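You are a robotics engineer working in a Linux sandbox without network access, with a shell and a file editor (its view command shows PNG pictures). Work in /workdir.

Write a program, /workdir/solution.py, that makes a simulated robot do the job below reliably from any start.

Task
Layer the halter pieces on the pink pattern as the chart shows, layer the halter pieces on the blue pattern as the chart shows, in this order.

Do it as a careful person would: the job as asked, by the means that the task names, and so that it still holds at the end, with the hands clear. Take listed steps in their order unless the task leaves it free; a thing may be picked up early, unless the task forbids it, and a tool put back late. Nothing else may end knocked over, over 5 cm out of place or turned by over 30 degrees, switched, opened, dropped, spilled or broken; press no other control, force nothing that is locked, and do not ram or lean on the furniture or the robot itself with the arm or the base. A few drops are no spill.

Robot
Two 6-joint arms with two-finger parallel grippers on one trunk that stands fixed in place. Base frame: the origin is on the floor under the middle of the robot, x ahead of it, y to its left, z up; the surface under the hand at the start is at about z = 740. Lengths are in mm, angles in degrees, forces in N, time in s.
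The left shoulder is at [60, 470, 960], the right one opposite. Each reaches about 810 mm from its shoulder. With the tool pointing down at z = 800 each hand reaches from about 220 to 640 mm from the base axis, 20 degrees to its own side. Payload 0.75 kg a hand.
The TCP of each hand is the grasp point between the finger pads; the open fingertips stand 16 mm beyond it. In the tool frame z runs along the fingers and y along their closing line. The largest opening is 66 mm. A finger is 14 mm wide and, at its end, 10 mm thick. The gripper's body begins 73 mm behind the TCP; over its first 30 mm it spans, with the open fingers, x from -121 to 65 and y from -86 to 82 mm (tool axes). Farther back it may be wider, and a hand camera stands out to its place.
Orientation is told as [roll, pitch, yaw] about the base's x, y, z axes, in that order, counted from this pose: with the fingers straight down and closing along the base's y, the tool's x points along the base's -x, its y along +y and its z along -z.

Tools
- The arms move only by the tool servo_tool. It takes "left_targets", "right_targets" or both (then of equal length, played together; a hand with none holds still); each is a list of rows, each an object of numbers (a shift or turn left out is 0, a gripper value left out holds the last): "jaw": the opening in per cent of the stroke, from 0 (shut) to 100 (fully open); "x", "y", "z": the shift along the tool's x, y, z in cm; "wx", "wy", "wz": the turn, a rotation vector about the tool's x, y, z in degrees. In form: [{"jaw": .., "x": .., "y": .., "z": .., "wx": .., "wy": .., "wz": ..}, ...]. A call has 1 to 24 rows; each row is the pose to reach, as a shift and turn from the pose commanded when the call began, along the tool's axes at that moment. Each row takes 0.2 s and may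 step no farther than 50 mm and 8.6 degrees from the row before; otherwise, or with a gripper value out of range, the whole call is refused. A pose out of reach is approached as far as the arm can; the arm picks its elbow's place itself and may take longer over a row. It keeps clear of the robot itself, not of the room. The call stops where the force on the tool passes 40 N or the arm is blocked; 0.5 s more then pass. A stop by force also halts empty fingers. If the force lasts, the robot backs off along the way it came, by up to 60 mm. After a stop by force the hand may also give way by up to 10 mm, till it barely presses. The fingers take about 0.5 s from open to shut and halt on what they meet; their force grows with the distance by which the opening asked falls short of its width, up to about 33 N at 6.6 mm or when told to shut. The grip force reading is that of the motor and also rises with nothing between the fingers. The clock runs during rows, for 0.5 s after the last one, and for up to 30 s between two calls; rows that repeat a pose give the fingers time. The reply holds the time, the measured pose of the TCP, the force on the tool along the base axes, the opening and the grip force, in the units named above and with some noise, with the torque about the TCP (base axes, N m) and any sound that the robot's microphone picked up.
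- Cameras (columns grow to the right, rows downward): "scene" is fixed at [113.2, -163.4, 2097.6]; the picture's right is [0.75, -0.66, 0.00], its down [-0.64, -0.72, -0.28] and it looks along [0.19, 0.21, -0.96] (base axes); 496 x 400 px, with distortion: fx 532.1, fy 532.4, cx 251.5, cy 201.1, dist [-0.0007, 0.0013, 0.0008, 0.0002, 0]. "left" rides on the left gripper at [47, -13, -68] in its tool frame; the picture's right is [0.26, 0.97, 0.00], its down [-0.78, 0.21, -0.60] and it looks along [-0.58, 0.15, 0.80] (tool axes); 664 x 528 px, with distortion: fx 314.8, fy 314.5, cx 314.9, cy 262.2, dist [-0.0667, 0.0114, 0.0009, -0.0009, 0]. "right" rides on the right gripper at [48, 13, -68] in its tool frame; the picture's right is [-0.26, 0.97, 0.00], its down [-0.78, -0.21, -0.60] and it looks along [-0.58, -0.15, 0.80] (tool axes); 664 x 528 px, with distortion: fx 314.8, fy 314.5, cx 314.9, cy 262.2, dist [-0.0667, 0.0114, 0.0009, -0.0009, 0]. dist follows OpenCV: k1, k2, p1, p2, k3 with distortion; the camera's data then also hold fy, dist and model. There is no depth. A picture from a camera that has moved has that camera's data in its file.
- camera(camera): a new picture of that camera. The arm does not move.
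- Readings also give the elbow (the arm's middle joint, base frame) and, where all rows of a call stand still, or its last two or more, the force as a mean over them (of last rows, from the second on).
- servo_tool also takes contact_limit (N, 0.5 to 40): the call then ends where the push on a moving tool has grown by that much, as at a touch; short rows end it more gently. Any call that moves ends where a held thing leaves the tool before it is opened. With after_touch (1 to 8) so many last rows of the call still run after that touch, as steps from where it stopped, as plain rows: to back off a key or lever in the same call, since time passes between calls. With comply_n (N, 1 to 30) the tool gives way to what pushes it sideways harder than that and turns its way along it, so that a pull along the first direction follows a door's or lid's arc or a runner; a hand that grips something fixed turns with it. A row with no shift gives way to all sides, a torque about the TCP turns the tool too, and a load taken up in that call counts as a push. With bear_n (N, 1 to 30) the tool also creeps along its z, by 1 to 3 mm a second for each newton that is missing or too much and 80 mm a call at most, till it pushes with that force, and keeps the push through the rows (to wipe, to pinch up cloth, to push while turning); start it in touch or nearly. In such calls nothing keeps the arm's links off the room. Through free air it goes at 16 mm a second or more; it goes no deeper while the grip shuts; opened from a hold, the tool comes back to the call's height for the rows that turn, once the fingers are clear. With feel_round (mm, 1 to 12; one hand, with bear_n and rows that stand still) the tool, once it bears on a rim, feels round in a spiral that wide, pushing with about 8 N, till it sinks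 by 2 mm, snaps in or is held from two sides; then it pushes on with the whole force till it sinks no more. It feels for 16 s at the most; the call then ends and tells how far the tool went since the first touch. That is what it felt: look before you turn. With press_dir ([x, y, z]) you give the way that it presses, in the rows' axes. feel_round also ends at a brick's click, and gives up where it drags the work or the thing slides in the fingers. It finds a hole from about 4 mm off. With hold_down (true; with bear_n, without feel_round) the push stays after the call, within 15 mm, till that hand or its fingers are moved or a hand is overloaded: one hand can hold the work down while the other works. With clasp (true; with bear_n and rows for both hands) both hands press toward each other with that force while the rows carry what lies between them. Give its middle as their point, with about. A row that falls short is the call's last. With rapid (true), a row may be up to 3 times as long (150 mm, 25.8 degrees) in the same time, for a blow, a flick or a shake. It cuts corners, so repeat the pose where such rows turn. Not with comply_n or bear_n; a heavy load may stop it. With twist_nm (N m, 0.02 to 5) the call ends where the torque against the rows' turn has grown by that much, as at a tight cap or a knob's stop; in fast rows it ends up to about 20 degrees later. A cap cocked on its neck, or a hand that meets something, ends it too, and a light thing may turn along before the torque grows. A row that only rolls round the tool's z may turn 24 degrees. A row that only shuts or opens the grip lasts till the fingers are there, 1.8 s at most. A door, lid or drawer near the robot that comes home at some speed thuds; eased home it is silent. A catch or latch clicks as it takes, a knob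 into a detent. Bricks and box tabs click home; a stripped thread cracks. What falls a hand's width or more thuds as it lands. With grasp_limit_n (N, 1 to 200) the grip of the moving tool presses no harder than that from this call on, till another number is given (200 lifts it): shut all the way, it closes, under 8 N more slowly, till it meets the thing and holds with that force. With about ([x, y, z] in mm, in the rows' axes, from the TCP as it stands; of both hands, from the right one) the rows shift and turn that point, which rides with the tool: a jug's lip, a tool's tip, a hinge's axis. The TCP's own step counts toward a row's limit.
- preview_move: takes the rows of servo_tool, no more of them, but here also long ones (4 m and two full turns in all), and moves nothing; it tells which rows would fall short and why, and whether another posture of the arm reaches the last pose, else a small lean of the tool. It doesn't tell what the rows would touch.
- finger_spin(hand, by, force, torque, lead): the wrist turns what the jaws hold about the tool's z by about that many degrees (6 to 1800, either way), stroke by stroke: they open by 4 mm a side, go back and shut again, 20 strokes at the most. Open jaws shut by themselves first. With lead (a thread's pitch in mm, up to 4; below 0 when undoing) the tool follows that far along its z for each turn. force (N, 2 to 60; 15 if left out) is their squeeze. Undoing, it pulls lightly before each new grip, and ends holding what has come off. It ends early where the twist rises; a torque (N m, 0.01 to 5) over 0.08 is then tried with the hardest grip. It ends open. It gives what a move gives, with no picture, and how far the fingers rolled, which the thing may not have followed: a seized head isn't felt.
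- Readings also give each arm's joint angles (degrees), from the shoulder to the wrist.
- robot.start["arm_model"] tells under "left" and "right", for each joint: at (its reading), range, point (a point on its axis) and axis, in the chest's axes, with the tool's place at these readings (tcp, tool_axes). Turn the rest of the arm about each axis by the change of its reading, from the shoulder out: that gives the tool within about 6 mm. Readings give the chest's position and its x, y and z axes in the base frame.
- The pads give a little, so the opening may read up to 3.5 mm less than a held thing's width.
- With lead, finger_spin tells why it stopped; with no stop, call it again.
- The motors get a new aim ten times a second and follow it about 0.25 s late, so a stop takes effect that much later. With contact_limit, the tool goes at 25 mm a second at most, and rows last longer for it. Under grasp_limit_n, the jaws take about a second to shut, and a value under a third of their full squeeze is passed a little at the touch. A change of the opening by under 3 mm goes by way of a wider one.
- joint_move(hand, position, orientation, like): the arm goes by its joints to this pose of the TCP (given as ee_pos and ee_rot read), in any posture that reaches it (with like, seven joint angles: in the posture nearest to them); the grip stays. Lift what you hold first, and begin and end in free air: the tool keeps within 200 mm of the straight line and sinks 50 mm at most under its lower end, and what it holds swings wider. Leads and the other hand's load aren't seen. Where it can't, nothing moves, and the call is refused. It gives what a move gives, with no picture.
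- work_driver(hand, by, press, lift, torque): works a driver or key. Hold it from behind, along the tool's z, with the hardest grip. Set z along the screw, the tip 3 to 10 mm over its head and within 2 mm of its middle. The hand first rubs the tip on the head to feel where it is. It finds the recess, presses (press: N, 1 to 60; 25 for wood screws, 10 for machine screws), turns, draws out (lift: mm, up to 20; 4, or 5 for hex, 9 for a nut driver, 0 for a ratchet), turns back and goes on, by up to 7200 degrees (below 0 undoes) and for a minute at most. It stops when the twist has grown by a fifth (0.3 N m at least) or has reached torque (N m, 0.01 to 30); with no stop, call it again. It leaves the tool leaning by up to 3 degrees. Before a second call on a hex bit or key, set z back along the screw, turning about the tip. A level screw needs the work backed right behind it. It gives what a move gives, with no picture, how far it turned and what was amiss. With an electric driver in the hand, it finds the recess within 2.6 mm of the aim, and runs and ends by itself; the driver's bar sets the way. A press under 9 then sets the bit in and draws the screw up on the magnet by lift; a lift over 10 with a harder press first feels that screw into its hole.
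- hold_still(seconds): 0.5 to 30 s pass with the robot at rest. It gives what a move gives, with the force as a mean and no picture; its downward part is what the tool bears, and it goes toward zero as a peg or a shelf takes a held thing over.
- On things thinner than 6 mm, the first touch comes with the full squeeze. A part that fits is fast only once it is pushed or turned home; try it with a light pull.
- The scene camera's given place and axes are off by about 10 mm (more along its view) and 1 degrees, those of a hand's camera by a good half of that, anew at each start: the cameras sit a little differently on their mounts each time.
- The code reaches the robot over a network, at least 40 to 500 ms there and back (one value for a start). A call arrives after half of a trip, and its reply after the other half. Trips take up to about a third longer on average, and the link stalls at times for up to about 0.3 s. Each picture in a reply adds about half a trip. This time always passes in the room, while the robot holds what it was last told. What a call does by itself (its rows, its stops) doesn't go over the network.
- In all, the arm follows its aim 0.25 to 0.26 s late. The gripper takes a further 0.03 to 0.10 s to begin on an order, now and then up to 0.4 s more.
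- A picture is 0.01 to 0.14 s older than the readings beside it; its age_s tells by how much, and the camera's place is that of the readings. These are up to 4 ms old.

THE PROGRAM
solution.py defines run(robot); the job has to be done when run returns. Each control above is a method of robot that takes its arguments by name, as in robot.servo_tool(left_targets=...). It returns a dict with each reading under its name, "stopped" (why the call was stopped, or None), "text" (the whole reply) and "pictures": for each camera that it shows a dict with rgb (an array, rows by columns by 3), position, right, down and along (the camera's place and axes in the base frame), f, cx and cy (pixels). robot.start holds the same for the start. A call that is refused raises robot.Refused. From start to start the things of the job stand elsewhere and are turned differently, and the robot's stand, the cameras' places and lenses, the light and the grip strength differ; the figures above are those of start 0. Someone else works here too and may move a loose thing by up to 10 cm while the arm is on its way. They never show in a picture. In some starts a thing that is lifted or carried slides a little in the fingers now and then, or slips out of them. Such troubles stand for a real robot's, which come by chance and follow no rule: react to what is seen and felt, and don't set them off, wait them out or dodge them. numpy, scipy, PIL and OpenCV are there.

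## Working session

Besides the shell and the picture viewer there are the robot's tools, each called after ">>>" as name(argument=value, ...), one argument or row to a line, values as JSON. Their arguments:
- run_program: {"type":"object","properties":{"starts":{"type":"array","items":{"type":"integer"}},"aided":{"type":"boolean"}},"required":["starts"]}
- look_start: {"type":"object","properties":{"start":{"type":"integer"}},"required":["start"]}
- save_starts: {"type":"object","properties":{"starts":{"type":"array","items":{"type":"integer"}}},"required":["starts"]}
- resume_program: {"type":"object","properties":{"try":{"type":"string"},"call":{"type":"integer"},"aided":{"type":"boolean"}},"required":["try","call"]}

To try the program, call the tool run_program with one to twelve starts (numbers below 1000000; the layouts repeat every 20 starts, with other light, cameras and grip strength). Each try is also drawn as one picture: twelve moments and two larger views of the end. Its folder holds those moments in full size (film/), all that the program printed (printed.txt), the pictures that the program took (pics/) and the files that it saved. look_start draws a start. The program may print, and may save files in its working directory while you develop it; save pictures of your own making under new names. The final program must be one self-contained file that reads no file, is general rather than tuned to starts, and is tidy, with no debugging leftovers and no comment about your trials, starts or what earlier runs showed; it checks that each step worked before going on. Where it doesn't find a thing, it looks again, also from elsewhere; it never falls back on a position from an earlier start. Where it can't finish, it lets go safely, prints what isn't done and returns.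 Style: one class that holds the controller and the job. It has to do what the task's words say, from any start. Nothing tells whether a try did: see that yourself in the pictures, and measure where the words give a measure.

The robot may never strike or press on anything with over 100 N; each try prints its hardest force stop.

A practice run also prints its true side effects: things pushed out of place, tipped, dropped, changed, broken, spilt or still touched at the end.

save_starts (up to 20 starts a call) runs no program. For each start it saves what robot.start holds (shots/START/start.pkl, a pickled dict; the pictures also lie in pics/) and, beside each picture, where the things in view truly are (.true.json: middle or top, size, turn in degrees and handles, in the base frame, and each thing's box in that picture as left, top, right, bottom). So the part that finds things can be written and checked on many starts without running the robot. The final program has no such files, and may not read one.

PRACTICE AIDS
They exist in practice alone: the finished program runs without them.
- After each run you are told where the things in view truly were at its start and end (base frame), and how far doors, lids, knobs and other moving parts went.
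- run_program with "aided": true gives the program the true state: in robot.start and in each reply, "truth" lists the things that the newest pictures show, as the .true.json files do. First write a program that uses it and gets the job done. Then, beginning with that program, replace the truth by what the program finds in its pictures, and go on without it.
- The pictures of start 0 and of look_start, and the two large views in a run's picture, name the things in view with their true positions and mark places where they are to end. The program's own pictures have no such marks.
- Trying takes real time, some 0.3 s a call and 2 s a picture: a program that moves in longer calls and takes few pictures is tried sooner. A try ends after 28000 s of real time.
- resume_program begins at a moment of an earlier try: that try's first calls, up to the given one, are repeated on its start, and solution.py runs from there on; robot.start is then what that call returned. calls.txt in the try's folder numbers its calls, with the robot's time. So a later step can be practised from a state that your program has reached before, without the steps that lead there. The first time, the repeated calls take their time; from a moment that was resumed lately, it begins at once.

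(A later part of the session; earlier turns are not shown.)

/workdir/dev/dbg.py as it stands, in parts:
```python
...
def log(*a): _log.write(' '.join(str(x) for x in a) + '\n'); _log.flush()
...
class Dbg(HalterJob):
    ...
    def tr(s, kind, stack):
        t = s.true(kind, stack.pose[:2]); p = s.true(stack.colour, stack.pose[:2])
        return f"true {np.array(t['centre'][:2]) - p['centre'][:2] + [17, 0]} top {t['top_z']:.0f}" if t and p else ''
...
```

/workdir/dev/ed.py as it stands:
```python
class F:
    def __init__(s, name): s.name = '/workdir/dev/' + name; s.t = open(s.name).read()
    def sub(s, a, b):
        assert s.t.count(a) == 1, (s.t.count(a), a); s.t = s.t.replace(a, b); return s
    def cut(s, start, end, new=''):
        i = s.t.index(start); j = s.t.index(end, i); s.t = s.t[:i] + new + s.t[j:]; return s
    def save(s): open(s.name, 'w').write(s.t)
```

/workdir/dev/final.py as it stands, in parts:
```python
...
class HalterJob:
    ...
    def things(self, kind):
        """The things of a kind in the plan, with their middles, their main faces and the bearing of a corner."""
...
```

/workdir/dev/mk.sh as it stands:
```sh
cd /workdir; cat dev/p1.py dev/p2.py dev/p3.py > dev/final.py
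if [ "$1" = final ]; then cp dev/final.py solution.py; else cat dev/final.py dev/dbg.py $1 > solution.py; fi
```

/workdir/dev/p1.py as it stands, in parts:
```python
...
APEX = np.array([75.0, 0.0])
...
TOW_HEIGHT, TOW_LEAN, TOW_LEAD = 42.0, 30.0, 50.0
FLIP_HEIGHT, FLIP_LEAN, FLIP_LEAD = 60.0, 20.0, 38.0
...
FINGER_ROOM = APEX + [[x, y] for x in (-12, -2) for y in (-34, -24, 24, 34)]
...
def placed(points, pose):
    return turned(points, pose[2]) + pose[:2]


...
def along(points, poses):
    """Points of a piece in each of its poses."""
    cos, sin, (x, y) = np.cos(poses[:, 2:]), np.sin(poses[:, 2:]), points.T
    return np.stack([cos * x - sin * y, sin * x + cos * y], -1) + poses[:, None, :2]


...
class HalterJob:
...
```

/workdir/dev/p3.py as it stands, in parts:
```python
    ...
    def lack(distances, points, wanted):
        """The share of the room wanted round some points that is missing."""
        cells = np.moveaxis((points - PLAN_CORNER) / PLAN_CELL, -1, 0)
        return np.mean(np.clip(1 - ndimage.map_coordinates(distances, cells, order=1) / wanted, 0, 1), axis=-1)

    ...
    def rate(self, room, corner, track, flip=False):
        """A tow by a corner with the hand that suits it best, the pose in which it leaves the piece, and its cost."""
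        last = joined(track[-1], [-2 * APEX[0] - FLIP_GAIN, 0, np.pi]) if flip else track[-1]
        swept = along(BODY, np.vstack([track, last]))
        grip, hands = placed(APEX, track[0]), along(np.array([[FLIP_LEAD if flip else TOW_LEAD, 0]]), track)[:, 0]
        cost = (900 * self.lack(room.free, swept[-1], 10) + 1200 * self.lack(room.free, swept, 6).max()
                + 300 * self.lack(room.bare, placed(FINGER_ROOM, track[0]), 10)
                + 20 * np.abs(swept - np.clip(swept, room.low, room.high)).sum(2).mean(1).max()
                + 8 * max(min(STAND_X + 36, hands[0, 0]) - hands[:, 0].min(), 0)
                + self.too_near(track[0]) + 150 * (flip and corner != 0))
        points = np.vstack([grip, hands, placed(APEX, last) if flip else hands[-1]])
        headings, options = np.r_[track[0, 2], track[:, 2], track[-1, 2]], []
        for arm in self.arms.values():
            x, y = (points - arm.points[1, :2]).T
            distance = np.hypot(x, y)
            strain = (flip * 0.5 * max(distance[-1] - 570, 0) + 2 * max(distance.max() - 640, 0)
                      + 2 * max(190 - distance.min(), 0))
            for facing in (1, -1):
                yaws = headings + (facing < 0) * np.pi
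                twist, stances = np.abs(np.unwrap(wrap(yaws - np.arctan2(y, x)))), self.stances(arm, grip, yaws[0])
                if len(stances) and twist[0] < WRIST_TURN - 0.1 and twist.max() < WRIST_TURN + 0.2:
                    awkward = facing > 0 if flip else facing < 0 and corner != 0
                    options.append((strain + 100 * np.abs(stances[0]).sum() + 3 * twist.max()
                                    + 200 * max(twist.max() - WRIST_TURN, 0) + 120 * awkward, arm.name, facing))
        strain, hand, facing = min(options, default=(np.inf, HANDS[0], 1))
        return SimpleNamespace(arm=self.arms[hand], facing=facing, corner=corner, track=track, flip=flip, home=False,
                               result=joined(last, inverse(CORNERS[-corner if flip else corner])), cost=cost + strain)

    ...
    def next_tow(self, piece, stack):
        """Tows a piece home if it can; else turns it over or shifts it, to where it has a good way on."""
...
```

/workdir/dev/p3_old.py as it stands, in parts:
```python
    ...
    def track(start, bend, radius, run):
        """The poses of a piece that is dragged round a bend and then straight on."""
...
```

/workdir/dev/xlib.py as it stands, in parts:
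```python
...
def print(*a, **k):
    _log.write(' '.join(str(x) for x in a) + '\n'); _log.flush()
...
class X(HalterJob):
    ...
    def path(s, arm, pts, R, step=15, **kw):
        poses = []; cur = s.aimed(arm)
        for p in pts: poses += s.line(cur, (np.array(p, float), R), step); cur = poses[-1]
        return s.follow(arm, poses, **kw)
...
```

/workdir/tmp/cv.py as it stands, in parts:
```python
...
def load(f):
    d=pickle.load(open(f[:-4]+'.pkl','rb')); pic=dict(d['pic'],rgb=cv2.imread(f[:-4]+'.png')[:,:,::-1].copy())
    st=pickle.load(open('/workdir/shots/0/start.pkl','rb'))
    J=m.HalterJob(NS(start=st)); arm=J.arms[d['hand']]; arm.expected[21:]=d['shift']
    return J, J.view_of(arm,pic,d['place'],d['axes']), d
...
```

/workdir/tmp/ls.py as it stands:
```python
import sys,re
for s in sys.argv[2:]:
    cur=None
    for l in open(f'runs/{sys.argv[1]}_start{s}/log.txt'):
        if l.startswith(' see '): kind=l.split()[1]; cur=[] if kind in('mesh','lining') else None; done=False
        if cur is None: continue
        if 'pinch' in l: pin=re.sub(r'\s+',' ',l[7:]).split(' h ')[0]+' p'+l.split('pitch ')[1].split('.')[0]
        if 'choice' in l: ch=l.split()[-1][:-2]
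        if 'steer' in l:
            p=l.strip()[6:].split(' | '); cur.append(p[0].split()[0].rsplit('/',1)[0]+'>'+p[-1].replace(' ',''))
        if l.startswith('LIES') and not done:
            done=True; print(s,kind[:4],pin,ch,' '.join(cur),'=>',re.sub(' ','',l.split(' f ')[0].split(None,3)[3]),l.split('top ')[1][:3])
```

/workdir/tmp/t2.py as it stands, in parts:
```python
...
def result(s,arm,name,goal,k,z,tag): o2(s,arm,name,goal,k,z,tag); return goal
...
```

View /workdir/tmp/a.png

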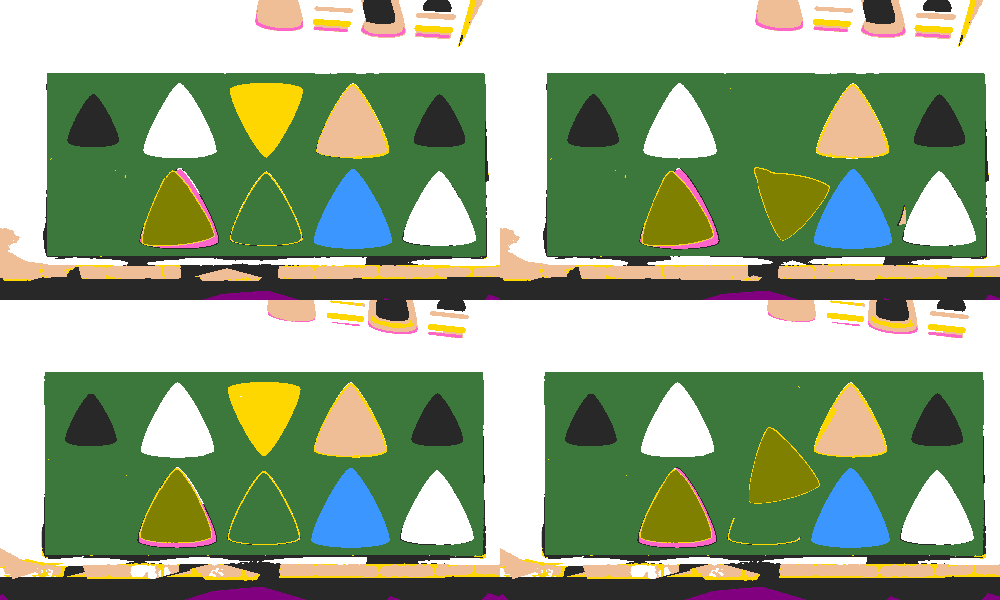

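```bash
cd /workdir && cat > tmp/pl.py <<'E'
import sys, os, glob, re, pickle, time; sys.path[:0]=['/workdir/dev']
import numpy as np, final as m
from types import SimpleNamespace as S
np.set_printoptions(precision=0, suppress=True)
for d in sys.argv[1:]:
    st = int(d.split('start')[1]) % 20
    j = m.HalterJob(S(start=pickle.load(open(f'/workdir/shots/{st}/start.pkl','rb'))))
    lanes = sorted(glob.glob(d+'/p_*_lane.npy')); k = 0; done = 0
    for l in open(d+'/log.txt'):
        if l.startswith(' see '):
            face = l.split()[1]; nums = [float(x) for x in re.findall(r'-?\d+\.?\d*', l.split(' fit')[0])]
            pose = np.r_[nums[:2], np.radians(nums[2])]
            if face in m.PATTERNS: j.stacks[face] = S(colour=face, pose=pose, layers=0)
        if l.startswith('LIES pink plain'): done = 1
        if l.startswith('  tow '):
            j.plan = np.load(lanes[k]).astype(int); k += 1
            j.stacks['pink'].layers = done
            if face != 'glitter' and 'all' not in os.environ.get('X',''): continue
            piece = min(j.things('gold'), key=lambda t: np.linalg.norm(t.middle - pose[:2])); piece.pose = pose
            stack = j.stacks['blue' if done else 'pink']; t0 = time.time()
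            t = j.next_tow(piece, stack); tr = t.track
            print(d[5:], stack.colour, 'home' if t.home else 'flip' if t.flip else 'shift', t.arm.name[0], t.corner, t.facing, 'bend', round(np.degrees(tr[-1][2]-tr[0][2])), 'cost', round(t.cost), t.result[:2]-stack.pose[:2], '| was', ' '.join(l.split()[1:3] + l.split()[7:11]), f'{time.time()-t0:.1f}s')
E
python - <<'E'
import sys; sys.path.insert(0,'dev')
from ed import F
f=F('p3.py')
f.sub('''        grip, hands = placed(APEX, track[0]), along(np.array([[FLIP_LEAD if flip else TOW_LEAD, 0]]), track)[:, 0]
''','''        grip, hands = placed(APEX, track[0]), along(np.array([[FLIP_LEAD if flip else TOW_LEAD, 0]]), track)[:, 0]
        fingers = placed(FINGER_ROOM, track[0])
''')
f.sub('''                + 300 * self.lack(room.bare, placed(FINGER_ROOM, track[0]), 10)
''','''                + 600 * self.lack(room.bare, fingers[:, None], 6).max() + 300 * self.lack(room.bare, fingers, 22)
''')
f.save()
E
sh dev/mk.sh; OMP_NUM_THREADS=1 python tmp/pl.py runs/031_start* runs/032_start*
```

```text
031_start0 pink flip l 0 -1 bend 48 cost 115 [ 50. 212.] | was flip l bend 48.0 cost 116 3.7s
031_start0 blue flip l 0 -1 bend -12 cost 78 [128. 186.] | was flip l bend -12.0 cost 74 3.8s
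031_start1 pink flip l 0 -1 bend 48 cost 118 [ 50. 212.] | was flip l bend 48.0 cost 118 3.3s
031_start1 blue flip r 0 -1 bend 12 cost 180 [ 89. 151.] | was flip r bend 12.0 cost 180 3.6s
031_start12 pink flip l 0 -1 bend 48 cost 134 [ 50. 212.] | was flip l bend 48.0 cost 134 3.4s
031_start15 pink flip l 0 -1 bend 48 cost 110 [ 49. 213.] | was flip l bend 48.0 cost 110 3.8s
031_start15 blue flip l 0 -1 bend 12 cost 195 [ 89. 151.] | was flip l bend 12.0 cost 195 3.7s
031_start16 pink shift l 1 1 bend 0 cost 158 [ 32. 122.] | was shift l bend 0.0 cost 158 3.3s
031_start16 pink flip l 0 -1 bend 84 cost 188 [ 23. 181.] | was flip l bend 84.0 cost 160 3.8s
031_start2 pink flip l 0 -1 bend 48 cost 141 [ 50. 212.] | was flip l bend 48.0 cost 141 3.4s
031_start2 blue flip l 0 -1 bend -24 cost 76 [130. 187.] | was flip l bend -24.0 cost 67 4.1s
031_start3 pink flip l 0 -1 bend 48 cost 114 [ 50. 212.] | was flip l bend 48.0 cost 114 3.7s
031_start3 blue flip r 0 -1 bend 12 cost 170 [ 89. 151.] | was flip r bend 60.0 cost 163 3.6s
031_start4 pink flip l 0 -1 bend 48 cost 116 [ 50. 212.] | was flip l bend 48.0 cost 116 3.6s
031_start4 blue flip r 0 -1 bend 12 cost 176 [ 89. 151.] | was flip r bend 12.0 cost 176 3.5s
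032_start0 pink flip l 0 -1 bend 48 cost 115 [ 50. 212.] | was flip l bend 48.0 cost 115 3.5s
032_start1 pink flip l 0 -1 bend 48 cost 117 [ 50. 212.] | was flip l bend 48.0 cost 117 3.8s
032_start1 blue flip r 0 -1 bend 12 cost 181 [ 89. 151.] | was flip r bend 12.0 cost 180 4.1s
032_start12 pink flip l 0 -1 bend 48 cost 134 [ 50. 212.] | was flip l bend 48.0 cost 134 4.2s
032_start12 blue flip l 0 -1 bend 0 cost 148 [126. 173.] | was flip l bend 0.0 cost 127 4.5s
032_start15 pink flip l 0 -1 bend 48 cost 110 [ 49. 213.] | was flip l bend 48.0 cost 110 3.7s
032_start15 blue flip l 0 -1 bend 12 cost 195 [ 89. 151.] | was flip l bend -12.0 cost 177 3.5s
032_start19 pink shift l 1 1 bend 0 cost 158 [ 32. 122.] | was shift l bend 0.0 cost 158 3.6s
032_start19 pink flip l 0 -1 bend 72 cost 152 [ 43. 174.] | was flip l bend 60.0 cost 139 3.5s
032_start19 blue flip r 0 -1 bend -24 cost 221 [185. 163.] | was flip r bend -24.0 cost 215 3.7s
032_start2 pink flip l 0 -1 bend 48 cost 140 [ 49. 212.] | was flip l bend 48.0 cost 141 3.7s
032_start4 pink flip l 0 -1 bend 48 cost 117 [ 50. 212.] | was flip l bend 48.0 cost 116 3.6s
032_start4 blue flip r 0 -1 bend 12 cost 177 [ 89. 151.] | was flip r bend 60.0 cost 168 3.5s
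032_start5 pink flip l 0 -1 bend 48 cost 118 [ 50. 212.] | was flip l bend 48.0 cost 117 4.0s
032_start5 blue flip r 0 -1 bend 12 cost 178 [ 89. 151.] | was flip r bend 12.0 cost 178 3.6s
032_start6 pink flip l 0 -1 bend 48 cost 115 [ 50. 212.] | was flip l bend 48.0 cost 115 3.1s
032_start6 blue flip r 0 -1 bend 12 cost 181 [ 89. 151.] | was flip r bend 60.0 cost 180 3.1s
032_start7 pink flip l 0 -1 bend 48 cost 141 [ 50. 212.] | was flip l bend 48.0 cost 141 3.4s
```

```bash
cd /workdir && sed -i 's/300 \* self.lack(room.bare, fingers, 22)/220 * self.lack(room.bare, fingers, 22)/' dev/p3.py && python tmp/ls.py 031 0 1 2 3 4 12 15 16; grep -h "steer" runs/031_start{0,1,3,4,15}/log.txt | cut -c1-200 | head -60
```

```text
0 mesh  l [-8.1 3.9] p0 14 -48/-1.7>2/+2.1/+1f67,98 -51/-3.2>0/-0.2/-1f73,98 => [[3,3],[2,4],[0,1]] 763
0 lini  l [-5.1 3.2] p0 14 -49/-5.5>-7/+1.5/-0f20,59 -48/-1.3>-2/-3.0/-1f61,100 -55/-4.2>-3/-7.4/-0f53,84 -45/-8.2>-2/-3.5/-1f59,83 => [[-3,1],[3,0],[1,-6]] 773
0 mesh  r [-7. -0.2] p0 14 -47/-0.4>-1/-1.3/+1f62,100 => [[3,-5],[1,-1],[2,-4]] 761
0 lini  r [-4.1 -1.4] p-36 5 -51/-2.7>-1/+0.3/-1f70,100 => [[2,-3],[5,0],[2,-5]] 762
1 mesh  l [-5.9 1. ] p-6 14 -44/-7.7>-2/+0.6/+5f59,85 -43/+1.1>-1/+2.9/+1f64,98 -45/+3.1>4/+1.3/-2f77,99 -49/-1.0>-1/+0.1/+0f57,90 => [[1,-7],[6,3],[-3,2]] 762
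1 lini  l [-8.3 1.8] p-12 5 -57/-3.8>-3/-0.9/-2f74,91 -51/+1.5>-1/+4.0/-1f74,96 -51/-7.2>-3/-0.8/-1f78,100 => [[3,3],[0,4],[-1,0]] 762
1 mesh  r [-7.2 -3.9] p0 14 -51/+5.3>0/+1.6/-1f62,100 => [[2,-5],[3,1],[0,-2]] 762
1 lini  r [-6.3 -4.2] p0 14 -39/+1.6>-1/+0.1/+1f65,100 => [[-1,-2],[1,0],[0,-2]] 762
2 mesh  l [-8. -1.1] p0 14 -51/+5.4>1/-8.1/+0f59,83 -58/-1.6>0/-6.8/+1f56,85 -56/-3.9>-3/+3.8/+6f54,55 -54/+1.0>3/-2.1/-4f21,13 => [[8,0],[-9,-54],[8,10]] 773
2 lini  l [-6.5 1.9] p0 5 -47/+6.1>-1/+1.3/-0f58,77 -47/+7.1>-2/+1.8/+0f49,96 -50/+7.3>-1/+2.7/+1f63,89 => [[-6,-2],[0,-3],[-2,-1]] 770
2 mesh  r [-7.9 -0.5] p0 5 -54/+6.4>-3/+0.8/-2f66,91 -52/+4.0>1/+2.3/+1f73,99 => [[2,-4],[5,-1],[4,-2]] 767
2 lini  r [-4.5 -1.6] p-30 14 -55/+3.3>-1/+3.8/-4f52,95 -52/+0.6>5/+5.0/+9f40,98 -51/-0.1>5/-1.3/+5f32,52 -51/+3.1>11/-4.3/-8f66,100 => [[7,-7],[14,-2],[8,-2]] 767
3 mesh  l [-7. 4.5] p-6 14 -47/+5.2>-0/+1.1/-1f75,98 => [[2,3],[3,6],[0,5]] 761
3 lini  l [-6.5 1.2] p-12 14 -51/-9.1>-2/-2.6/+0f66,97 -48/-4.4>-1/-0.7/+0f83,96 => [[-1,-5],[-3,-4],[1,-5]] 762
3 mesh  r [-8.7 -1.6] p0 5 -49/-5.2>-2/-2.6/+1f86,95 -47/-4.4>-0/-4.0/-1f81,99 -45/-2.7>0/-3.4/+1f78,98 -44/-3.7>-1/-2.1/+0f74,98 => [[-3,0],[-3,1],[-2,-1]] 764
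3 lini  r [-8.8 -1.7] p0 5 -44/-5.1>0/+1.2/+2f88,97 => [[1,-1],[1,-3],[3,-4]] 763
4 mesh  l [-5. 3.9] p-6 5 -49/-1.8>-1/+0.8/-0f85,94 => [[1,4],[2,5],[0,4]] 761
4 lini  l [-5. 3.] p-12 14 -39/-5.3>-6/-3.6/+10f30,53 -50/+0.2>1/-2.2/+4f67,84 -53/-1.7>0/-3.7/+3f73,82 -53/-6.3>-1/-0.9/-0f74,90 => [[-1,-3],[-1,-3],[-1,-3]] 763
12 mesh  l [-6.8 4.5] p0 14 -42/-1.1>13/-3.6/-8f32,0 -44/-1.2>13/-2.1/-8f32,0 -43/-1.6>7/+3.7/+1f29,0 -44/-0.2>9/-4.0/-8f39,0 => None 750
12 lini  l [-5.3 2.6] p-18 14 -61/-3.1>9/-4.1/-8f28,0 -63/-4.0>4/-6.1/-9f30,0 -64/-1.2>1/-9.7/-9f23,0 -63/-3.5>6/-4.1/-7f29,0 => [[-173,54],[-77,53],[-55,43]] 750
15 mesh  l [-10.3 1.4] p-6 14 -39/-2.9>-1/-0.1/+1f70,98 => [[-1,0],[1,4],[-2,3]] 762
15 lini  l [-6.4 0.4] p0 14 -51/-2.1>1/-1.0/+2f65,98 -43/+2.6>2/+1.4/+0f68,100 => [[-2,-4],[-1,-5],[-3,-4]] 764
  steer -51/-2.8/+12 f37,49 | -32/-4.8/+5 f40,46 | -16/-0.4/+30 f32,40 | -10/-5.4/-9 f45,50 | -3/-4.1/+2 f42,49 | -2/-3.5/+4 f43,49 | -0/-4.2/+1 f43,49
  steer -48/-1.7/+12 f53,83 | -40/-3.6/-5 f36,98 | -14/+0.4/+8 f61,97 | -9/+0.3/-6 f66,97 | -4/+2.5/+2 f65,99 | 1/+1.3/-2 f78,100 | 2/+2.1/+1 f67,98
  steer -51/-3.2/+8 f56,80 | -30/-2.9/-5 f65,97 | -20/-0.5/+18 f62,98 | -10/-1.0/-2 f70,97 | -5/+0.4/+2 f73,99 | 0/-0.2/-1 f73,98
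  steer -49/-5.5/+11 f57,100 | -30/-3.7/+10 f51,100 | -20/-2.7/+14 f59,96 | -9/-1.3/+17 f59,97 | -1/-0.2/-2 f60,100 | -1/-0.0/-1 f65,100 | -7/+1.5/-0 f20,59
  steer -48/-1.3/+15 f51,100 | -29/-2.5/-2 f48,90 | -21/-1.6/+13 f47,90 | -9/-2.1/+3 f54,99 | -2/-2.1/-2 f69,100 | -2/-2.6/-2 f63,100 | -2/-3.0/-1 f61,100
  steer -55/-4.2/-1 f23,88 | -24/-6.3/+13 f46,92 | -22/-6.7/+23 f45,91 | -10/-5.2/+18 f51,91 | -2/-7.2/-7 f68,93 | -3/-6.5/+3 f54,77 | -3/-7.4/-0 f53,84
  steer -45/-8.2/+10 f49,100 | -36/-7.1/+15 f49,90 | -18/-3.7/+23 f54,92 | -9/-3.3/+18 f56,96 | 0/-3.9/-8 f69,100 | -3/-3.3/+3 f55,81 | -2/-3.5/-1 f59,83
  steer -56/-2.1/+4 f45,53 | -37/-2.4/-2 f39,44 | -18/-2.0/+6 f32,37 | -9/-2.4/+13 f28,38 | -7/-3.2/+3 f38,48 | -4/-2.8/-2 f40,48 | 0/-2.1/-0 f42,50
  steer -47/-0.4/-4 f55,96 | -32/+0.3/-0 f54,96 | -20/+0.6/+4 f57,97 | -9/-1.0/-3 f63,98 | -4/-1.3/-1 f68,98 | -1/-1.3/+1 f62,100
  steer -51/-2.7/-10 f50,100 | -27/-0.4/+5 f54,81 | -18/-0.4/+5 f53,88 | -10/+1.3/+14 f70,96 | -3/+0.0/-4 f70,99 | -1/+0.2/-2 f72,100 | -1/+0.3/-1 f70,100
  steer -52/-1.5/+16 f39,56 | -33/-3.7/-3 f41,49 | -20/-2.4/+12 f34,44 | -10/-0.4/+14 f33,43 | -5/-0.9/+4 f41,50 | -3/-0.8/-2 f42,52 | -3/-0.6/-3 f42,52
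  steer -44/-7.7/+7 f43,48 | -39/-6.9/+17 f50,57 | -17/-2.4/+10 f69,90 | -11/+0.8/+27 f64,89 | -2/+0.2/-4 f60,99 | -1/+0.0/-2 f73,96 | -2/+0.6/+5 f59,85
  steer -43/+1.1/+3 f22,31 | -34/+1.3/+3 f32,50 | -19/+2.5/-9 f57,97 | -10/+1.2/-23 f59,97 | -3/+3.0/+3 f64,97 | -1/+2.9/+1 f64,98
  steer -45/+3.1/+14 f40,46 | -31/-0.2/-25 f33,56 | -19/+2.2/+8 f58,84 | -9/-0.5/-22 f62,96 | -7/+0.4/+4 f72,97 | 1/+2.0/-2 f71,96 | 4/+1.3/-2 f77,99
  steer -49/-1.0/+13 f38,41 | -32/-2.1/-2 f38,56 | -20/-0.8/+6 f53,81 | -9/+0.7/+5 f57,96 | -5/+0.5/-0 f56,85 | -1/+0.1/+0 f57,90
  steer -57/-3.8/+6 f35,76 | -31/+0.6/+5 f46,81 | -16/+0.4/-12 f61,72 | -10/+0.5/-1 f75,95 | -3/-1.2/-3 f87,82 | -3/-0.9/-3 f81,94 | -3/-0.9/-2 f74,91
  steer -51/+1.5/+8 f31,80 | -28/+1.2/-11 f45,56 | -21/+2.3/-1 f48,65 | -7/+2.6/-14 f72,92 | -1/+3.9/-1 f73,95 | -1/+4.0/-1 f74,96
  steer -51/-7.2/+6 f40,78 | -35/-3.7/+15 f50,89 | -16/-0.2/+3 f58,67 | -10/+0.4/+1 f75,90 | -4/-1.4/-1 f91,92 | -3/-0.7/-1 f91,97 | -3/-0.8/-1 f78,100
  steer -57/-4.8/-2 f74,93 | -42/-4.8/+8 f64,88 | -23/-1.2/+13 f35,61 | -8/+0.8/+12 f33,62 | -1/+0.2/-3 f28,57 | -0/-0.2/-3 f28,57 | 1/-0.2/-1 f27,57
  steer -51/+5.3/-2 f42,87 | -30/+3.7/-8 f54,95 | -19/+2.6/-19 f56,94 | -12/+2.1/-16 f62,96 | -1/+1.7/+1 f63,100 | -1/+1.4/+1 f62,100 | 0/+1.6/-1 f62,100
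  steer -39/+1.6/-2 f52,100 | -32/+1.5/-4 f64,94 | -20/+0.7/-9 f56,94 | -11/+0.9/-4 f61,100 | -1/+0.3/+1 f65,100 | -1/+0.1/+1 f65,100
  steer -52/-3.8/+16 f34,38 | -36/-6.5/+6 f31,34 | -25/-3.8/+10 f23,28 | -7/+1.6/+28 f29,37 | 7/-0.8/+9 f34,44 | 9/-4.0/-4 f40,45 | 9/-1.5/-3 f36,50
  steer -47/+5.2/+4 f54,75 | -30/+2.4/-19 f59,91 | -20/+1.7/-10 f65,94 | -10/+0.8/-15 f68,96 | -5/+1.1/+4 f78,98 | -0/+1.1/-1 f75,98
  steer -51/-9.1/+10 f47,77 | -34/-5.8/+15 f48,60 | -15/-0.9/+13 f67,85 | -11/-1.1/+9 f77,89 | -3/-1.8/-1 f71,94 | -2/-2.6/+0 f66,97
  steer -48/-4.4/+14 f47,74 | -33/-2.7/+7 f59,68 | -17/-2.1/-0 f66,79 | -8/+1.1/+26 f66,85 | -1/-0.8/-4 f70,100 | -2/-0.7/-4 f81,100 | -1/-0.7/+0 f83,96
  steer -33/-4.3/+27 f45,70 | -19/-9.3/+11 f51,76 | -9/-11.4/+24 f53,74 | 1/-14.8/-9 f61,88 | 3/-17.1/-5 f46,62 | 4/-20.3/-6 f48,69
  steer -49/-5.2/+1 f79,91 | -32/-4.8/+6 f54,86 | -18/-2.7/+23 f54,87 | -10/-1.3/+23 f67,88 | -3/-2.7/-3 f78,95 | -2/-2.6/+1 f86,95
  steer -47/-4.4/-2 f72,98 | -33/-1.8/+12 f64,98 | -21/-1.4/+7 f63,98 | -9/-2.1/+9 f70,97 | -3/-2.9/-0 f77,97 | -1/-3.8/-1 f81,99 | -0/-4.0/-1 f81,99
  steer -45/-2.7/-3 f63,98 | -34/-1.1/+8 f62,98 | -19/-1.4/+3 f52,97 | -10/-1.6/+13 f63,98 | -5/-2.7/-1 f73,98 | 0/-3.4/+1 f78,98
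  steer -44/-3.7/-6 f66,98 | -33/-1.9/+13 f70,98 | -18/-2.1/+4 f53,98 | -10/-1.7/+18 f60,98 | -5/-1.3/+1 f71,97 | -1/-2.1/+0 f74,98
  steer -44/-5.1/-10 f48,79 | -27/+0.8/+25 f61,99 | -22/-2.3/-11 f57,89 | -8/+1.7/+20 f63,97 | -5/+0.9/+1 f85,99 | 0/+1.1/+1 f85,98 | 0/+1.2/+2 f88,97
  steer -48/-1.7/+18 f33,34 | -31/-2.1/+3 f39,43 | -19/-6.4/-1 f36,44 | -8/-3.6/+24 f28,38 | -7/-5.2/+2 f35,45 | -3/-4.2/-4 f39,48 | 0/-3.6/+0 f42,49
  steer -49/-1.8/+4 f49,63 | -36/-2.4/+1 f54,72 | -17/-0.7/+2 f74,90 | -9/+0.9/+8 f81,97 | -4/+0.8/-2 f84,92 | -1/+0.8/-0 f85,94
  steer -39/-5.3/-7 f21,51 | -39/-8.6/+28 f37,67 | -19/-5.3/+19 f47,57 | -9/-1.9/+18 f46,73 | -1/-3.8/-5 f79,92 | -1/-4.1/-4 f92,81 | -6/-3.6/+10 f30,53
  steer -50/+0.2/+11 f35,74 | -27/-2.1/-22 f52,71 | -20/+5.5/+29 f47,71 | -4/-1.3/-35 f61,100 | 1/-1.8/+6 f74,79 | 1/-2.2/+4 f67,84
  steer -53/-1.7/+9 f28,72 | -25/-0.6/-12 f46,65 | -21/+3.6/+18 f52,63 | -5/-3.2/-35 f60,100 | 0/-3.5/+3 f77,81 | 0/-3.7/+3 f73,82
  steer -53/-6.3/+9 f33,73 | -27/-1.8/+2 f36,62 | -19/+0.9/+18 f44,59 | -8/-2.0/-14 f56,95 | -4/-1.6/-2 f73,85 | -1/-0.9/-0 f74,90
  steer -63/-5.7/+22 f14,29 | -34/-11.0/+6 f40,44 | -19/-7.7/+26 f35,38 | -7/-8.8/+15 f28,40 | -4/-9.1/+2 f40,46 | -2/-9.2/-0 f42,47
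  steer -39/-2.9/+6 f54,100 | -32/-1.9/+8 f56,96 | -20/-1.4/+2 f60,97 | -9/+0.4/+6 f68,97 | -4/-0.2/+0 f69,98 | -1/-0.1/+1 f70,98
  steer -51/-2.1/+9 f61,99 | -33/-1.6/+2 f60,94 | -18/-1.2/-2 f59,98 | -11/-0.2/+11 f60,99 | -3/-1.1/-5 f76,99 | -1/-0.8/-2 f68,98 | 1/-1.0/+2 f65,98
  steer -43/+2.6/+16 f59,94 | -29/-0.8/-22 f63,100 | -22/+2.1/+9 f54,100 | -9/+0.4/-19 f64,100 | -4/+0.7/+1 f76,99 | -0/+0.9/+1 f70,100 | 2/+1.4/+0 f68,100
```

```bash
cd /workdir && python - <<'E'
import glob,re,numpy as np
std={'glitter':[(0,173),(176,-173)],'mesh':[(176,0),(0,-519)],'lining':[(0,-173),(176,-346)],'cup':[(176,173),(176,-519)],'blue':[(0,-346)]}
n=0
for f in sorted(glob.glob('runs/0*/log.txt')):
    pink=None; seen={}
    for l in open(f):
        if l.startswith(' see '):
            face=l.split()[1]
            try: p=np.array([float(x) for x in re.findall(r'-?\d+\.?\d*', l.split(' fit')[0].split('[')[1])][:2])
            except Exception: continue
            if face=='pink' and pink is None: pink=p; continue
            if pink is None or face not in std: continue
            d=min(np.linalg.norm(p-pink-s) for s in std[face]); n+=1
            if d>7: print(f[5:-8],face,(p-pink).round(),round(d), l.split()[-1])
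print(n)
E
cat runs/031_start0/printed.txt
```

```text
022_start1 glitter [-75.  46.] 148 t257
022_start1 glitter [-76.  57.] 138 t317
022_start1 glitter [-74.  44.] 149 t387
022_start1 glitter [-76.  58.] 138 t456
022_start12 glitter [  -2. -334.] 239 t1131
022_start12 glitter [ 228. -346.] 181 t1226
022_start12 glitter [ 228. -347.] 182 t1316
022_start2 glitter [-2. -6.] 179 t275
022_start2 glitter [50.  7.] 174 t321
022_start2 glitter [ 34. 130.] 55 t360
022_start2 glitter [33.  5.] 171 t402
026_start0 glitter [ 183. -176.] 8 t80
026_start0 glitter [ 184. -171.] 8 t97
026_start0 glitter [ 196. -181.] 22 t115
026_start1 glitter [ 189. -162.] 17 t108
026_start1 glitter [ 192. -167.] 17 t127
026_start12 glitter [ 169. -172.] 7 t94
026_start12 glitter [ 168. -169.] 8 t116
026_start12 glitter [ 52. 139.] 62 t153
026_start12 glitter [ 39. 186.] 41 t209
026_start12 glitter [ 43. 153.] 47 t264
026_start12 glitter [ 58. 180.] 59 t314
026_start12 glitter [ 40. 155.] 44 t373
026_start15 glitter [ 189. -173.] 13 t120
026_start2 glitter [ 189. -181.] 15 t111
026_start3 glitter [ 171. -179.] 8 t90
026_start4 glitter [ 185. -170.] 10 t93
026_start4 glitter [ 190. -163.] 17 t113
026_start4 glitter [ 198. -163.] 24 t133
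026_start5 glitter [ 180. -164.] 10 t99
026_start5 glitter [ 180. -164.] 10 t115
031_start12 lining [ -28. -204.] 42 t572
031_start16 glitter [ 34. 120.] 62 t132
032_start19 glitter [ 30. 124.] 58 t112
307
The pink pattern is layered.
The blue pattern is layered.
```

```bash
cd /workdir && grep -h "cupheld\|RESULT .* cup" runs/031_*/log.txt | cut -c1-110; grep -h -A1 "^  stroke\|^LIES" runs/031_start{0,1,3,4,15}/log.txt | grep "^LIES\|stroke" | cut -c1-110 | head -70
```

```text
  cupheld [5.9 7.5] 1.9 f 0.57 0.85
RESULT pink cup True [0.4 1.5] -0.0 f 0.96 true [1. 0.] top 786 t687
  cupheld [ 4.8 -4.3] -0.2 f 0.60 0.96
RESULT blue cup True [-1.  -2.7] 0.8 f 0.95 true [ 0. -4.] top 786 t1154
  cupheld [3.4 4.2] 0.8 f 0.57 0.79
RESULT pink cup True [2.1 3.2] 0.7 f 0.96 true [2. 2.] top 786 t703
  cupheld [ 4.5 -1.1] 0.6 f 0.64 0.96
RESULT blue cup True [1.9 0.3] 0.1 f 0.96 true [4. 1.] top 786 t1134
  cupheld [2.8 3.3] -0.8 f 0.62 0.89
RESULT pink cup True [-1.4  3.1] -0.7 f 0.94 true [-1.  2.] top 786 t557
  cupheld [5.6 3.7] 1.9 f 0.56 0.85
RESULT pink cup True [ 1.1 -3.1] -0.1 f 0.75 true [ 2. -3.] top 791 t539
  cupheld [ 2.5 -5.4] -1.5 f 0.62 0.96
RESULT blue cup True [ 0.7 -8.7] -1.8 f 0.93 true [ 2. -8.] top 786 t1065
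  cupheld [1.9 1.3] -2.4 f 0.70 0.82
RESULT pink cup True [ 2.3 -2.2] -0.7 f 0.95 true [ 2. -3.] top 786 t557
  cupheld [ 4.3 -2.6] -6.3 f 0.59 0.91
RESULT blue cup True [1.7 1.8] -3.1 f 0.96 true [3. 5.] top 786 t1191
  cupheld [3.4 4.7] -0.7 f 0.63 0.89
RESULT pink cup True [-0.   4.8] 0.1 f 0.96 true [0. 4.] top 786 t577
LIES pink plain [[-1, 4], [1, 1], [2, 5]] f 0.85 whole 0.63 rim 0.65 true [0. 2.] top 759 pic 17
  stroke [-47.1 -45.8] [-2.2 -5.1]
LIES pink plain [[-2, 1], [-1, -1], [1, 1]] f 0.94 whole 0.70 rim 0.71 true [-2. -1.] top 757 pic 18
LIES pink mesh [[3, 3], [2, 4], [0, 1]] f 0.89 whole 0.72 rim 0.61 true [0. 0.] top 763 pic 35
  stroke [-47.3  55.2] [-2.1 -4.4]
LIES pink mesh [[3, -3], [1, -3], [2, -6]] f 0.82 whole 0.75 rim 0.62 true [ 0. -2.] top 763 pic 36
  stroke [-47.1 -56.6] [-2.3  5.8]
LIES pink mesh [[4, 2], [6, 7], [1, 5]] f 0.84 whole 0.87 rim 0.61 true [3. 3.] top 762 pic 37
  stroke [-44.   57.5] [-5.8 -7. ]
LIES pink mesh [[6, -1], [2, -6], [6, -7]] f 0.89 whole 0.86 rim 0.56 true [ 3. -4.] top 761 pic 38
  stroke [-43.7 -57.9] [-6.1  7.4]
LIES pink mesh [[2, -6], [5, 1], [-1, -2]] f 0.91 whole 0.83 rim 0.58 true [ 1. -2.] top 761 pic 39
LIES pink lining [[-3, 1], [3, 0], [1, -6]] f 0.46 whole 0.56 rim 0.49 true [ 0. -2.] top 773 pic 73
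  stroke [45.8 -0.1] [ 3.2 -0.6]
LIES pink lining [[1, -6], [2, 1], [1, -5]] f 0.86 whole 0.72 rim 0.53 true [ 0. -3.] top 760 pic 74
  stroke [50.5 -5.1] [-1.5  5.8]
LIES pink lining [[3, -2], [0, -1], [2, -5]] f 0.89 whole 0.62 rim 0.48 true [-1. -2.] top 761 pic 75
  stroke [-47.8 -56. ] [-1.6  5.2]
LIES pink lining [[4, 1], [3, 5], [2, -1]] f 0.79 whole 0.59 rim 0.51 true [0. 0.] top 761 pic 76
LIES blue plain [[1, 5], [-1, -5], [19, -1]] f 0.50 whole 0.43 rim 0.64 true [5. 1.] top 770 pic 94
  stroke [-33.6 -50.1] [-18.5   0.8]
LIES blue plain [[-11, -1], [-10, -3], [-4, -2]] f 0.93 whole 0.67 rim 0.67 true [-8. -2.] top 761 pic 95
  stroke [38.3 -1.3] [10.7  1. ]
LIES blue plain [[-1, -2], [1, -3], [5, -1]] f 0.88 whole 0.63 rim 0.71 true [ 1. -2.] top 761 pic 96
  stroke [-44.4 -52. ] [-5.3  1.5]
LIES blue plain [[-1, -2], [1, -1], [4, 0]] f 0.92 whole 0.64 rim 0.84 true [1. 0.] top 761 pic 97
LIES blue mesh [[3, -5], [1, -1], [2, -4]] f 0.91 whole 0.76 rim 0.67 true [ 1. -3.] top 761 pic 106
  stroke [52.4 -4.3] [-3.4  4.7]
LIES blue mesh [[4, -1], [0, -1], [5, -3]] f 0.94 whole 0.79 rim 0.48 true [3. 0.] top 761 pic 107
  stroke [-44.8 -53.5] [-4.9  2.9]
LIES blue mesh [[-2, -6], [-3, -4], [-3, -5]] f 0.96 whole 0.87 rim 0.63 true [-3. -4.] top 761 pic 108
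  stroke [46.9 -5.7] [2.1 6. ]
LIES blue mesh [[1, -9], [1, -5], [1, -6]] f 0.97 whole 0.87 rim 0.54 true [ 0. -5.] top 761 pic 109
  stroke [50.2 -8. ] [-1.2  8.6]
LIES blue mesh [[1, -1], [-1, -1], [2, -2]] f 0.96 whole 0.88 rim 0.45 true [-1. -1.] top 761 pic 110
LIES blue lining [[2, -3], [5, 0], [2, -5]] f 0.81 whole 0.69 rim 0.37 true [ 1. -4.] top 762 pic 120
  stroke [-44.8  50.8] [-5.1 -0.3]
LIES blue lining [[-2, 3], [-3, 0], [1, -1]] f 0.95 whole 0.94 rim 0.48 true [-2. -1.] top 761 pic 121
LIES pink plain [[2, 1], [3, -5], [22, 0]] f 0.40 whole 0.29 rim 0.59 true [6. 0.] top 772 pic 17
  stroke [-30.  -48.8] [-20.   -0.5]
LIES pink plain [[-7, -3], [-2, -3], [9, 0]] f 0.83 whole 0.42 rim 0.70 true [-2. -1.] top 768 pic 18
  stroke [-41.7 -49.4] [-9.2 -0.5]
LIES pink plain [[-11, -5], [-5, -2], [4, 1]] f 0.94 whole 0.51 rim 0.76 true [-6. -1.] top 767 pic 19
  stroke [37.7 -4.1] [11.4  4.9]
LIES pink plain [[-6, -1], [-3, -2], [5, 1]] f 0.96 whole 0.53 rim 0.79 true [-2.  0.] top 764 pic 20
  stroke [43.5 -1.1] [5.5 1.3]
LIES pink plain [[-4, 0], [-1, -2], [2, 1]] f 0.94 whole 0.59 rim 0.78 true [-1.  0.] top 761 pic 21
LIES pink mesh [[1, -7], [6, 3], [-3, 2]] f 0.94 whole 0.85 rim 0.59 true [ 1. -1.] top 762 pic 53
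  stroke [-44.7  53.1] [-6.  -3.1]
LIES pink mesh [[-4, 1], [-3, 1], [-3, 1]] f 0.97 whole 0.96 rim 0.80 true [-3.  1.] top 762 pic 54
LIES pink lining [[3, 3], [0, 4], [-1, 0]] f 0.71 whole 0.57 rim 0.56 true [3. 0.] top 762 pic 79
  stroke [51.7  2.9] [-2.7 -3.1]
LIES pink lining [[1, 4], [0, 3], [0, 1]] f 0.90 whole 0.75 rim 0.66 true [0. 1.] top 762 pic 80
LIES blue plain [[-3, -3], [-2, -9], [9, -6]] f 0.64 whole 0.41 rim 0.76 true [ 0. -4.] top 767 pic 98
  stroke [-50.3  43.1] [2.3 8.6]
LIES blue plain [[-3, -2], [0, -4], [3, 0]] f 0.86 whole 0.53 rim 0.83 true [ 0. -2.] top 763 pic 99
LIES blue mesh [[2, -5], [3, 1], [0, -2]] f 0.89 whole 0.80 rim 0.66 true [ 1. -1.] top 762 pic 109
  stroke [50.8 -4.2] [-1.8  4.9]
LIES blue mesh [[-1, -7], [1, 0], [-6, -2]] f 0.89 whole 0.81 rim 0.59 true [-3. -2.] top 761 pic 110
  stroke [48.1 -5.7] [1.  6.9]
LIES blue mesh [[-1, -4], [0, 1], [-5, -2]] f 0.89 whole 0.81 rim 0.62 true [-4. -1.] top 761 pic 111
  stroke [48.  -3.5] [1.  4.3]
LIES blue mesh [[-3, -7], [-1, 1], [-7, -1]] f 0.86 whole 0.83 rim 0.56 true [-5. -1.] top 761 pic 112
  stroke [46.3 -5.9] [2.8 7.2]
LIES blue mesh [[-4, -1], [-5, 2], [-7, 0]] f 0.96 whole 0.74 rim 0.58 true [-6.  1.] top 760 pic 113
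LIES blue lining [[-1, -2], [1, 0], [0, -2]] f 0.90 whole 0.88 rim 0.37 true [ 1. -1.] top 762 pic 122
LIES pink plain [[2, -9], [6, -5], [0, -1]] f 0.97 whole 0.77 rim 0.68 true [ 2. -5.] top 758 pic 17
  stroke [-44.   45.8] [-5.9  4.7]
LIES pink plain [[1, -7], [3, -4], [0, -1]] f 0.96 whole 0.76 rim 0.70 true [ 0. -3.] top 758 pic 18
  stroke [-46.1  46.8] [-3.5  3.9]
```

```bash
cd /workdir && for f in runs/0{28,29,30,31}_*/log.txt; do grep -h -B3 "RESULT .* cup" $f | grep "pinch\|RESULT" | cut -c1-75 | paste - - | sed 's/  */ /g; s/ h .* skew//' ; done | cut -c1-130 | head -30
```

```text
 pinch l [-10. 1.6] 0.0 o 4.2 lands 1 stops 0	RESULT pink cup True [0.4 1.5] -0.0 f 0.96 true [1. 0.] top 786 t687
 pinch r [-7.1 -2.4] 0.0 o 4.0 lands 1 stops 0	RESULT blue cup True [-1. -2.7] 0.8 f 0.95 true [ 0. -4.] top 786 t1154
 pinch l [-7.9 4.8] 0.0 o 4.2 lands 1 stops 0	RESULT pink cup True [2.1 3.2] 0.7 f 0.96 true [2. 2.] top 786 t703
 pinch r [-6.1 -1.7] 0.0 o 3.6 lands 2 stops 0	RESULT blue cup True [1.9 0.3] 0.1 f 0.96 true [4. 1.] top 786 t1134
 pinch l [-8.4 2.5] 0.0 o 4.1 lands 1 stops 0	RESULT pink cup True [-1.4 3.1] -0.7 f 0.94 true [-1. 2.] top 786 t557
RESULT pink cup True [ 1.1 -3.1] -0.1 f 0.75 true [ 2. -3.] top 791 t539	 pinch r [-6.6 -7.9] 0.0 o 3.3 lands 1 stops 0
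RESULT blue cup True [ 0.7 -8.7] -1.8 f 0.93 true [ 2. -8.] top 786 t1065	
 pinch l [-8.2 0.8] 0.0 o 4.2 lands 2 stops 0	RESULT pink cup True [ 2.3 -2.2] -0.7 f 0.95 true [ 2. -3.] top 786 t557
 pinch r [-8.8 -0.2] 0.0 o 4.0 lands 1 stops 0	RESULT blue cup True [1.7 1.8] -3.1 f 0.96 true [3. 5.] top 786 t1191
 pinch l [-7.9 3.7] 0.0 o 3.9 lands 1 stops 0	RESULT pink cup True [-0. 4.8] 0.1 f 0.96 true [0. 4.] top 786 t577
```

```bash
cd /workdir && grep -h "steer" runs/031_start2/log.txt | cut -c1-200 | sed -n 2,5p; ls runs/031_start2 | grep heldmesh.*png | head -30 | tr '\n' ' '; cat dev/aim.py
```

```text
  steer -51/+5.4/+4 f22,76 | -27/+3.7/-9 f36,47 | -15/+2.1/-14 f50,65 | -11/-1.4/-20 f47,66 | -6/-7.0/+4 f55,74 | 1/-8.2/-1 f61,89 | 1/-8.1/+0 f59,83
  steer -58/-1.6/+10 f34,89 | -19/-1.4/+3 f56,80 | -10/-4.8/+8 f55,77 | -4/-6.2/-2 f52,83 | -1/-6.8/+1 f51,81 | 0/-6.8/+1 f56,85
  steer -56/-3.9/+17 f11,61 | -31/+3.7/+22 f15,50 | -20/+6.5/+24 f30,30 | -1/+1.2/-26 f29,44 | -3/+4.2/+1 f39,39 | -3/+3.8/+6 f54,55
  steer -54/+1.0/+3 f1,48 | -34/+0.6/+15 f11,32 | -21/+8.6/+17 f23,16 | -2/+4.6/-26 f14,19 | 0/-0.5/-3 f23,11 | 3/-2.1/-4 f21,13
x_020_heldmesh_right.png x_021_heldmesh_right.png x_022_heldmesh_right.png x_023_heldmesh_right.png x_024_heldmesh_right.png x_025_heldmesh_right.png x_026_heldmesh_right.png x_028_heldmesh_right.png x_029_heldmesh_right.png x_030_heldmesh_right.png x_031_heldmesh_right.png x_032_heldmesh_right.png x_033_heldmesh_right.png x_035_heldmesh_right.png x_036_heldmesh_right.png x_037_heldmesh_right.png x_038_heldmesh_right.png x_039_heldmesh_right.png x_040_heldmesh_right.png x_042_heldmesh_right.png x_043_heldmesh_right.png x_044_heldmesh_right.png x_045_heldmesh_right.png x_046_heldmesh_right.png x_047_heldmesh_right.png x_094_heldmesh_left.png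 x_095_heldmesh_left.png x_096_heldmesh_left.png x_097_heldmesh_left.png x_098_heldmesh_left.png # aim.py out cols size files... : views re-aimed at the nearest-to-use stack (upright, 260 mm wide)
import sys, pickle, cv2, numpy as np; sys.path[:0]=['/workdir/dev']
import final as m
out, cols, size = sys.argv[1], int(sys.argv[2]), int(sys.argv[3]); ims=[]
for f in sys.argv[4:]:
    d=pickle.load(open(f[:-4]+'.pkl','rb')); img=cv2.imread(f[:-4]+'.png'); st=d['stacks']
    k=d.get('colour') or ('pink' if st['pink']['layers']<4 else 'blue'); c=np.r_[m.placed([-8,0],st[k]['pose']),762]
    if 'centre' in d: c=np.r_[d['centre'],762]
    a=m.unit(c-d['place']); r=m.unit(np.cross(a,[0,0,1.] if a[2]>-0.9 else [1.,0,0])); dn=np.cross(a,r); g=np.linspace(-115,115,size)
    P=c+g[None,:,None]*r+g[int(size*.1):int(size*.9),None,None]*dn
    im=m.sample(img,m.project(d['pic'],d['place'],d['axes'],P)); im=(255*(im/255.)**0.8).astype(np.uint8)
    for p in m.placed(m.TIPS,st[k]['pose']):
        v=np.r_[p,754]-d['place']; v=v/(v@a)*np.linalg.norm(c-d['place']); cv2.drawMarker(im,(int((v@r+115)/230*size),int((v@dn+115)/230*size-size*.1)),(255,0,0),cv2.MARKER_CROSS,5)
    cv2.putText(im,f.split('/')[-2][4:].replace('start','s')+' '+f.split('/')[-1][2:14],(4,14),0,0.45,(0,255,255),1); ims.append(im)
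while len(ims)%cols: ims.append(ims[0]*0)
cv2.imwrite(out,np.vstack([np.hstack(ims[i:i+cols]) for i in range(0,len(ims),cols)]))
```

```bash
cd /workdir && R=runs/031_start2; python dev/aim.py tmp/a.png 4 280 $R/x_0{20,22,24,26,28,30,31,33,35,37,38,40}_heldmesh_right.png
```

```text
(no output)
```

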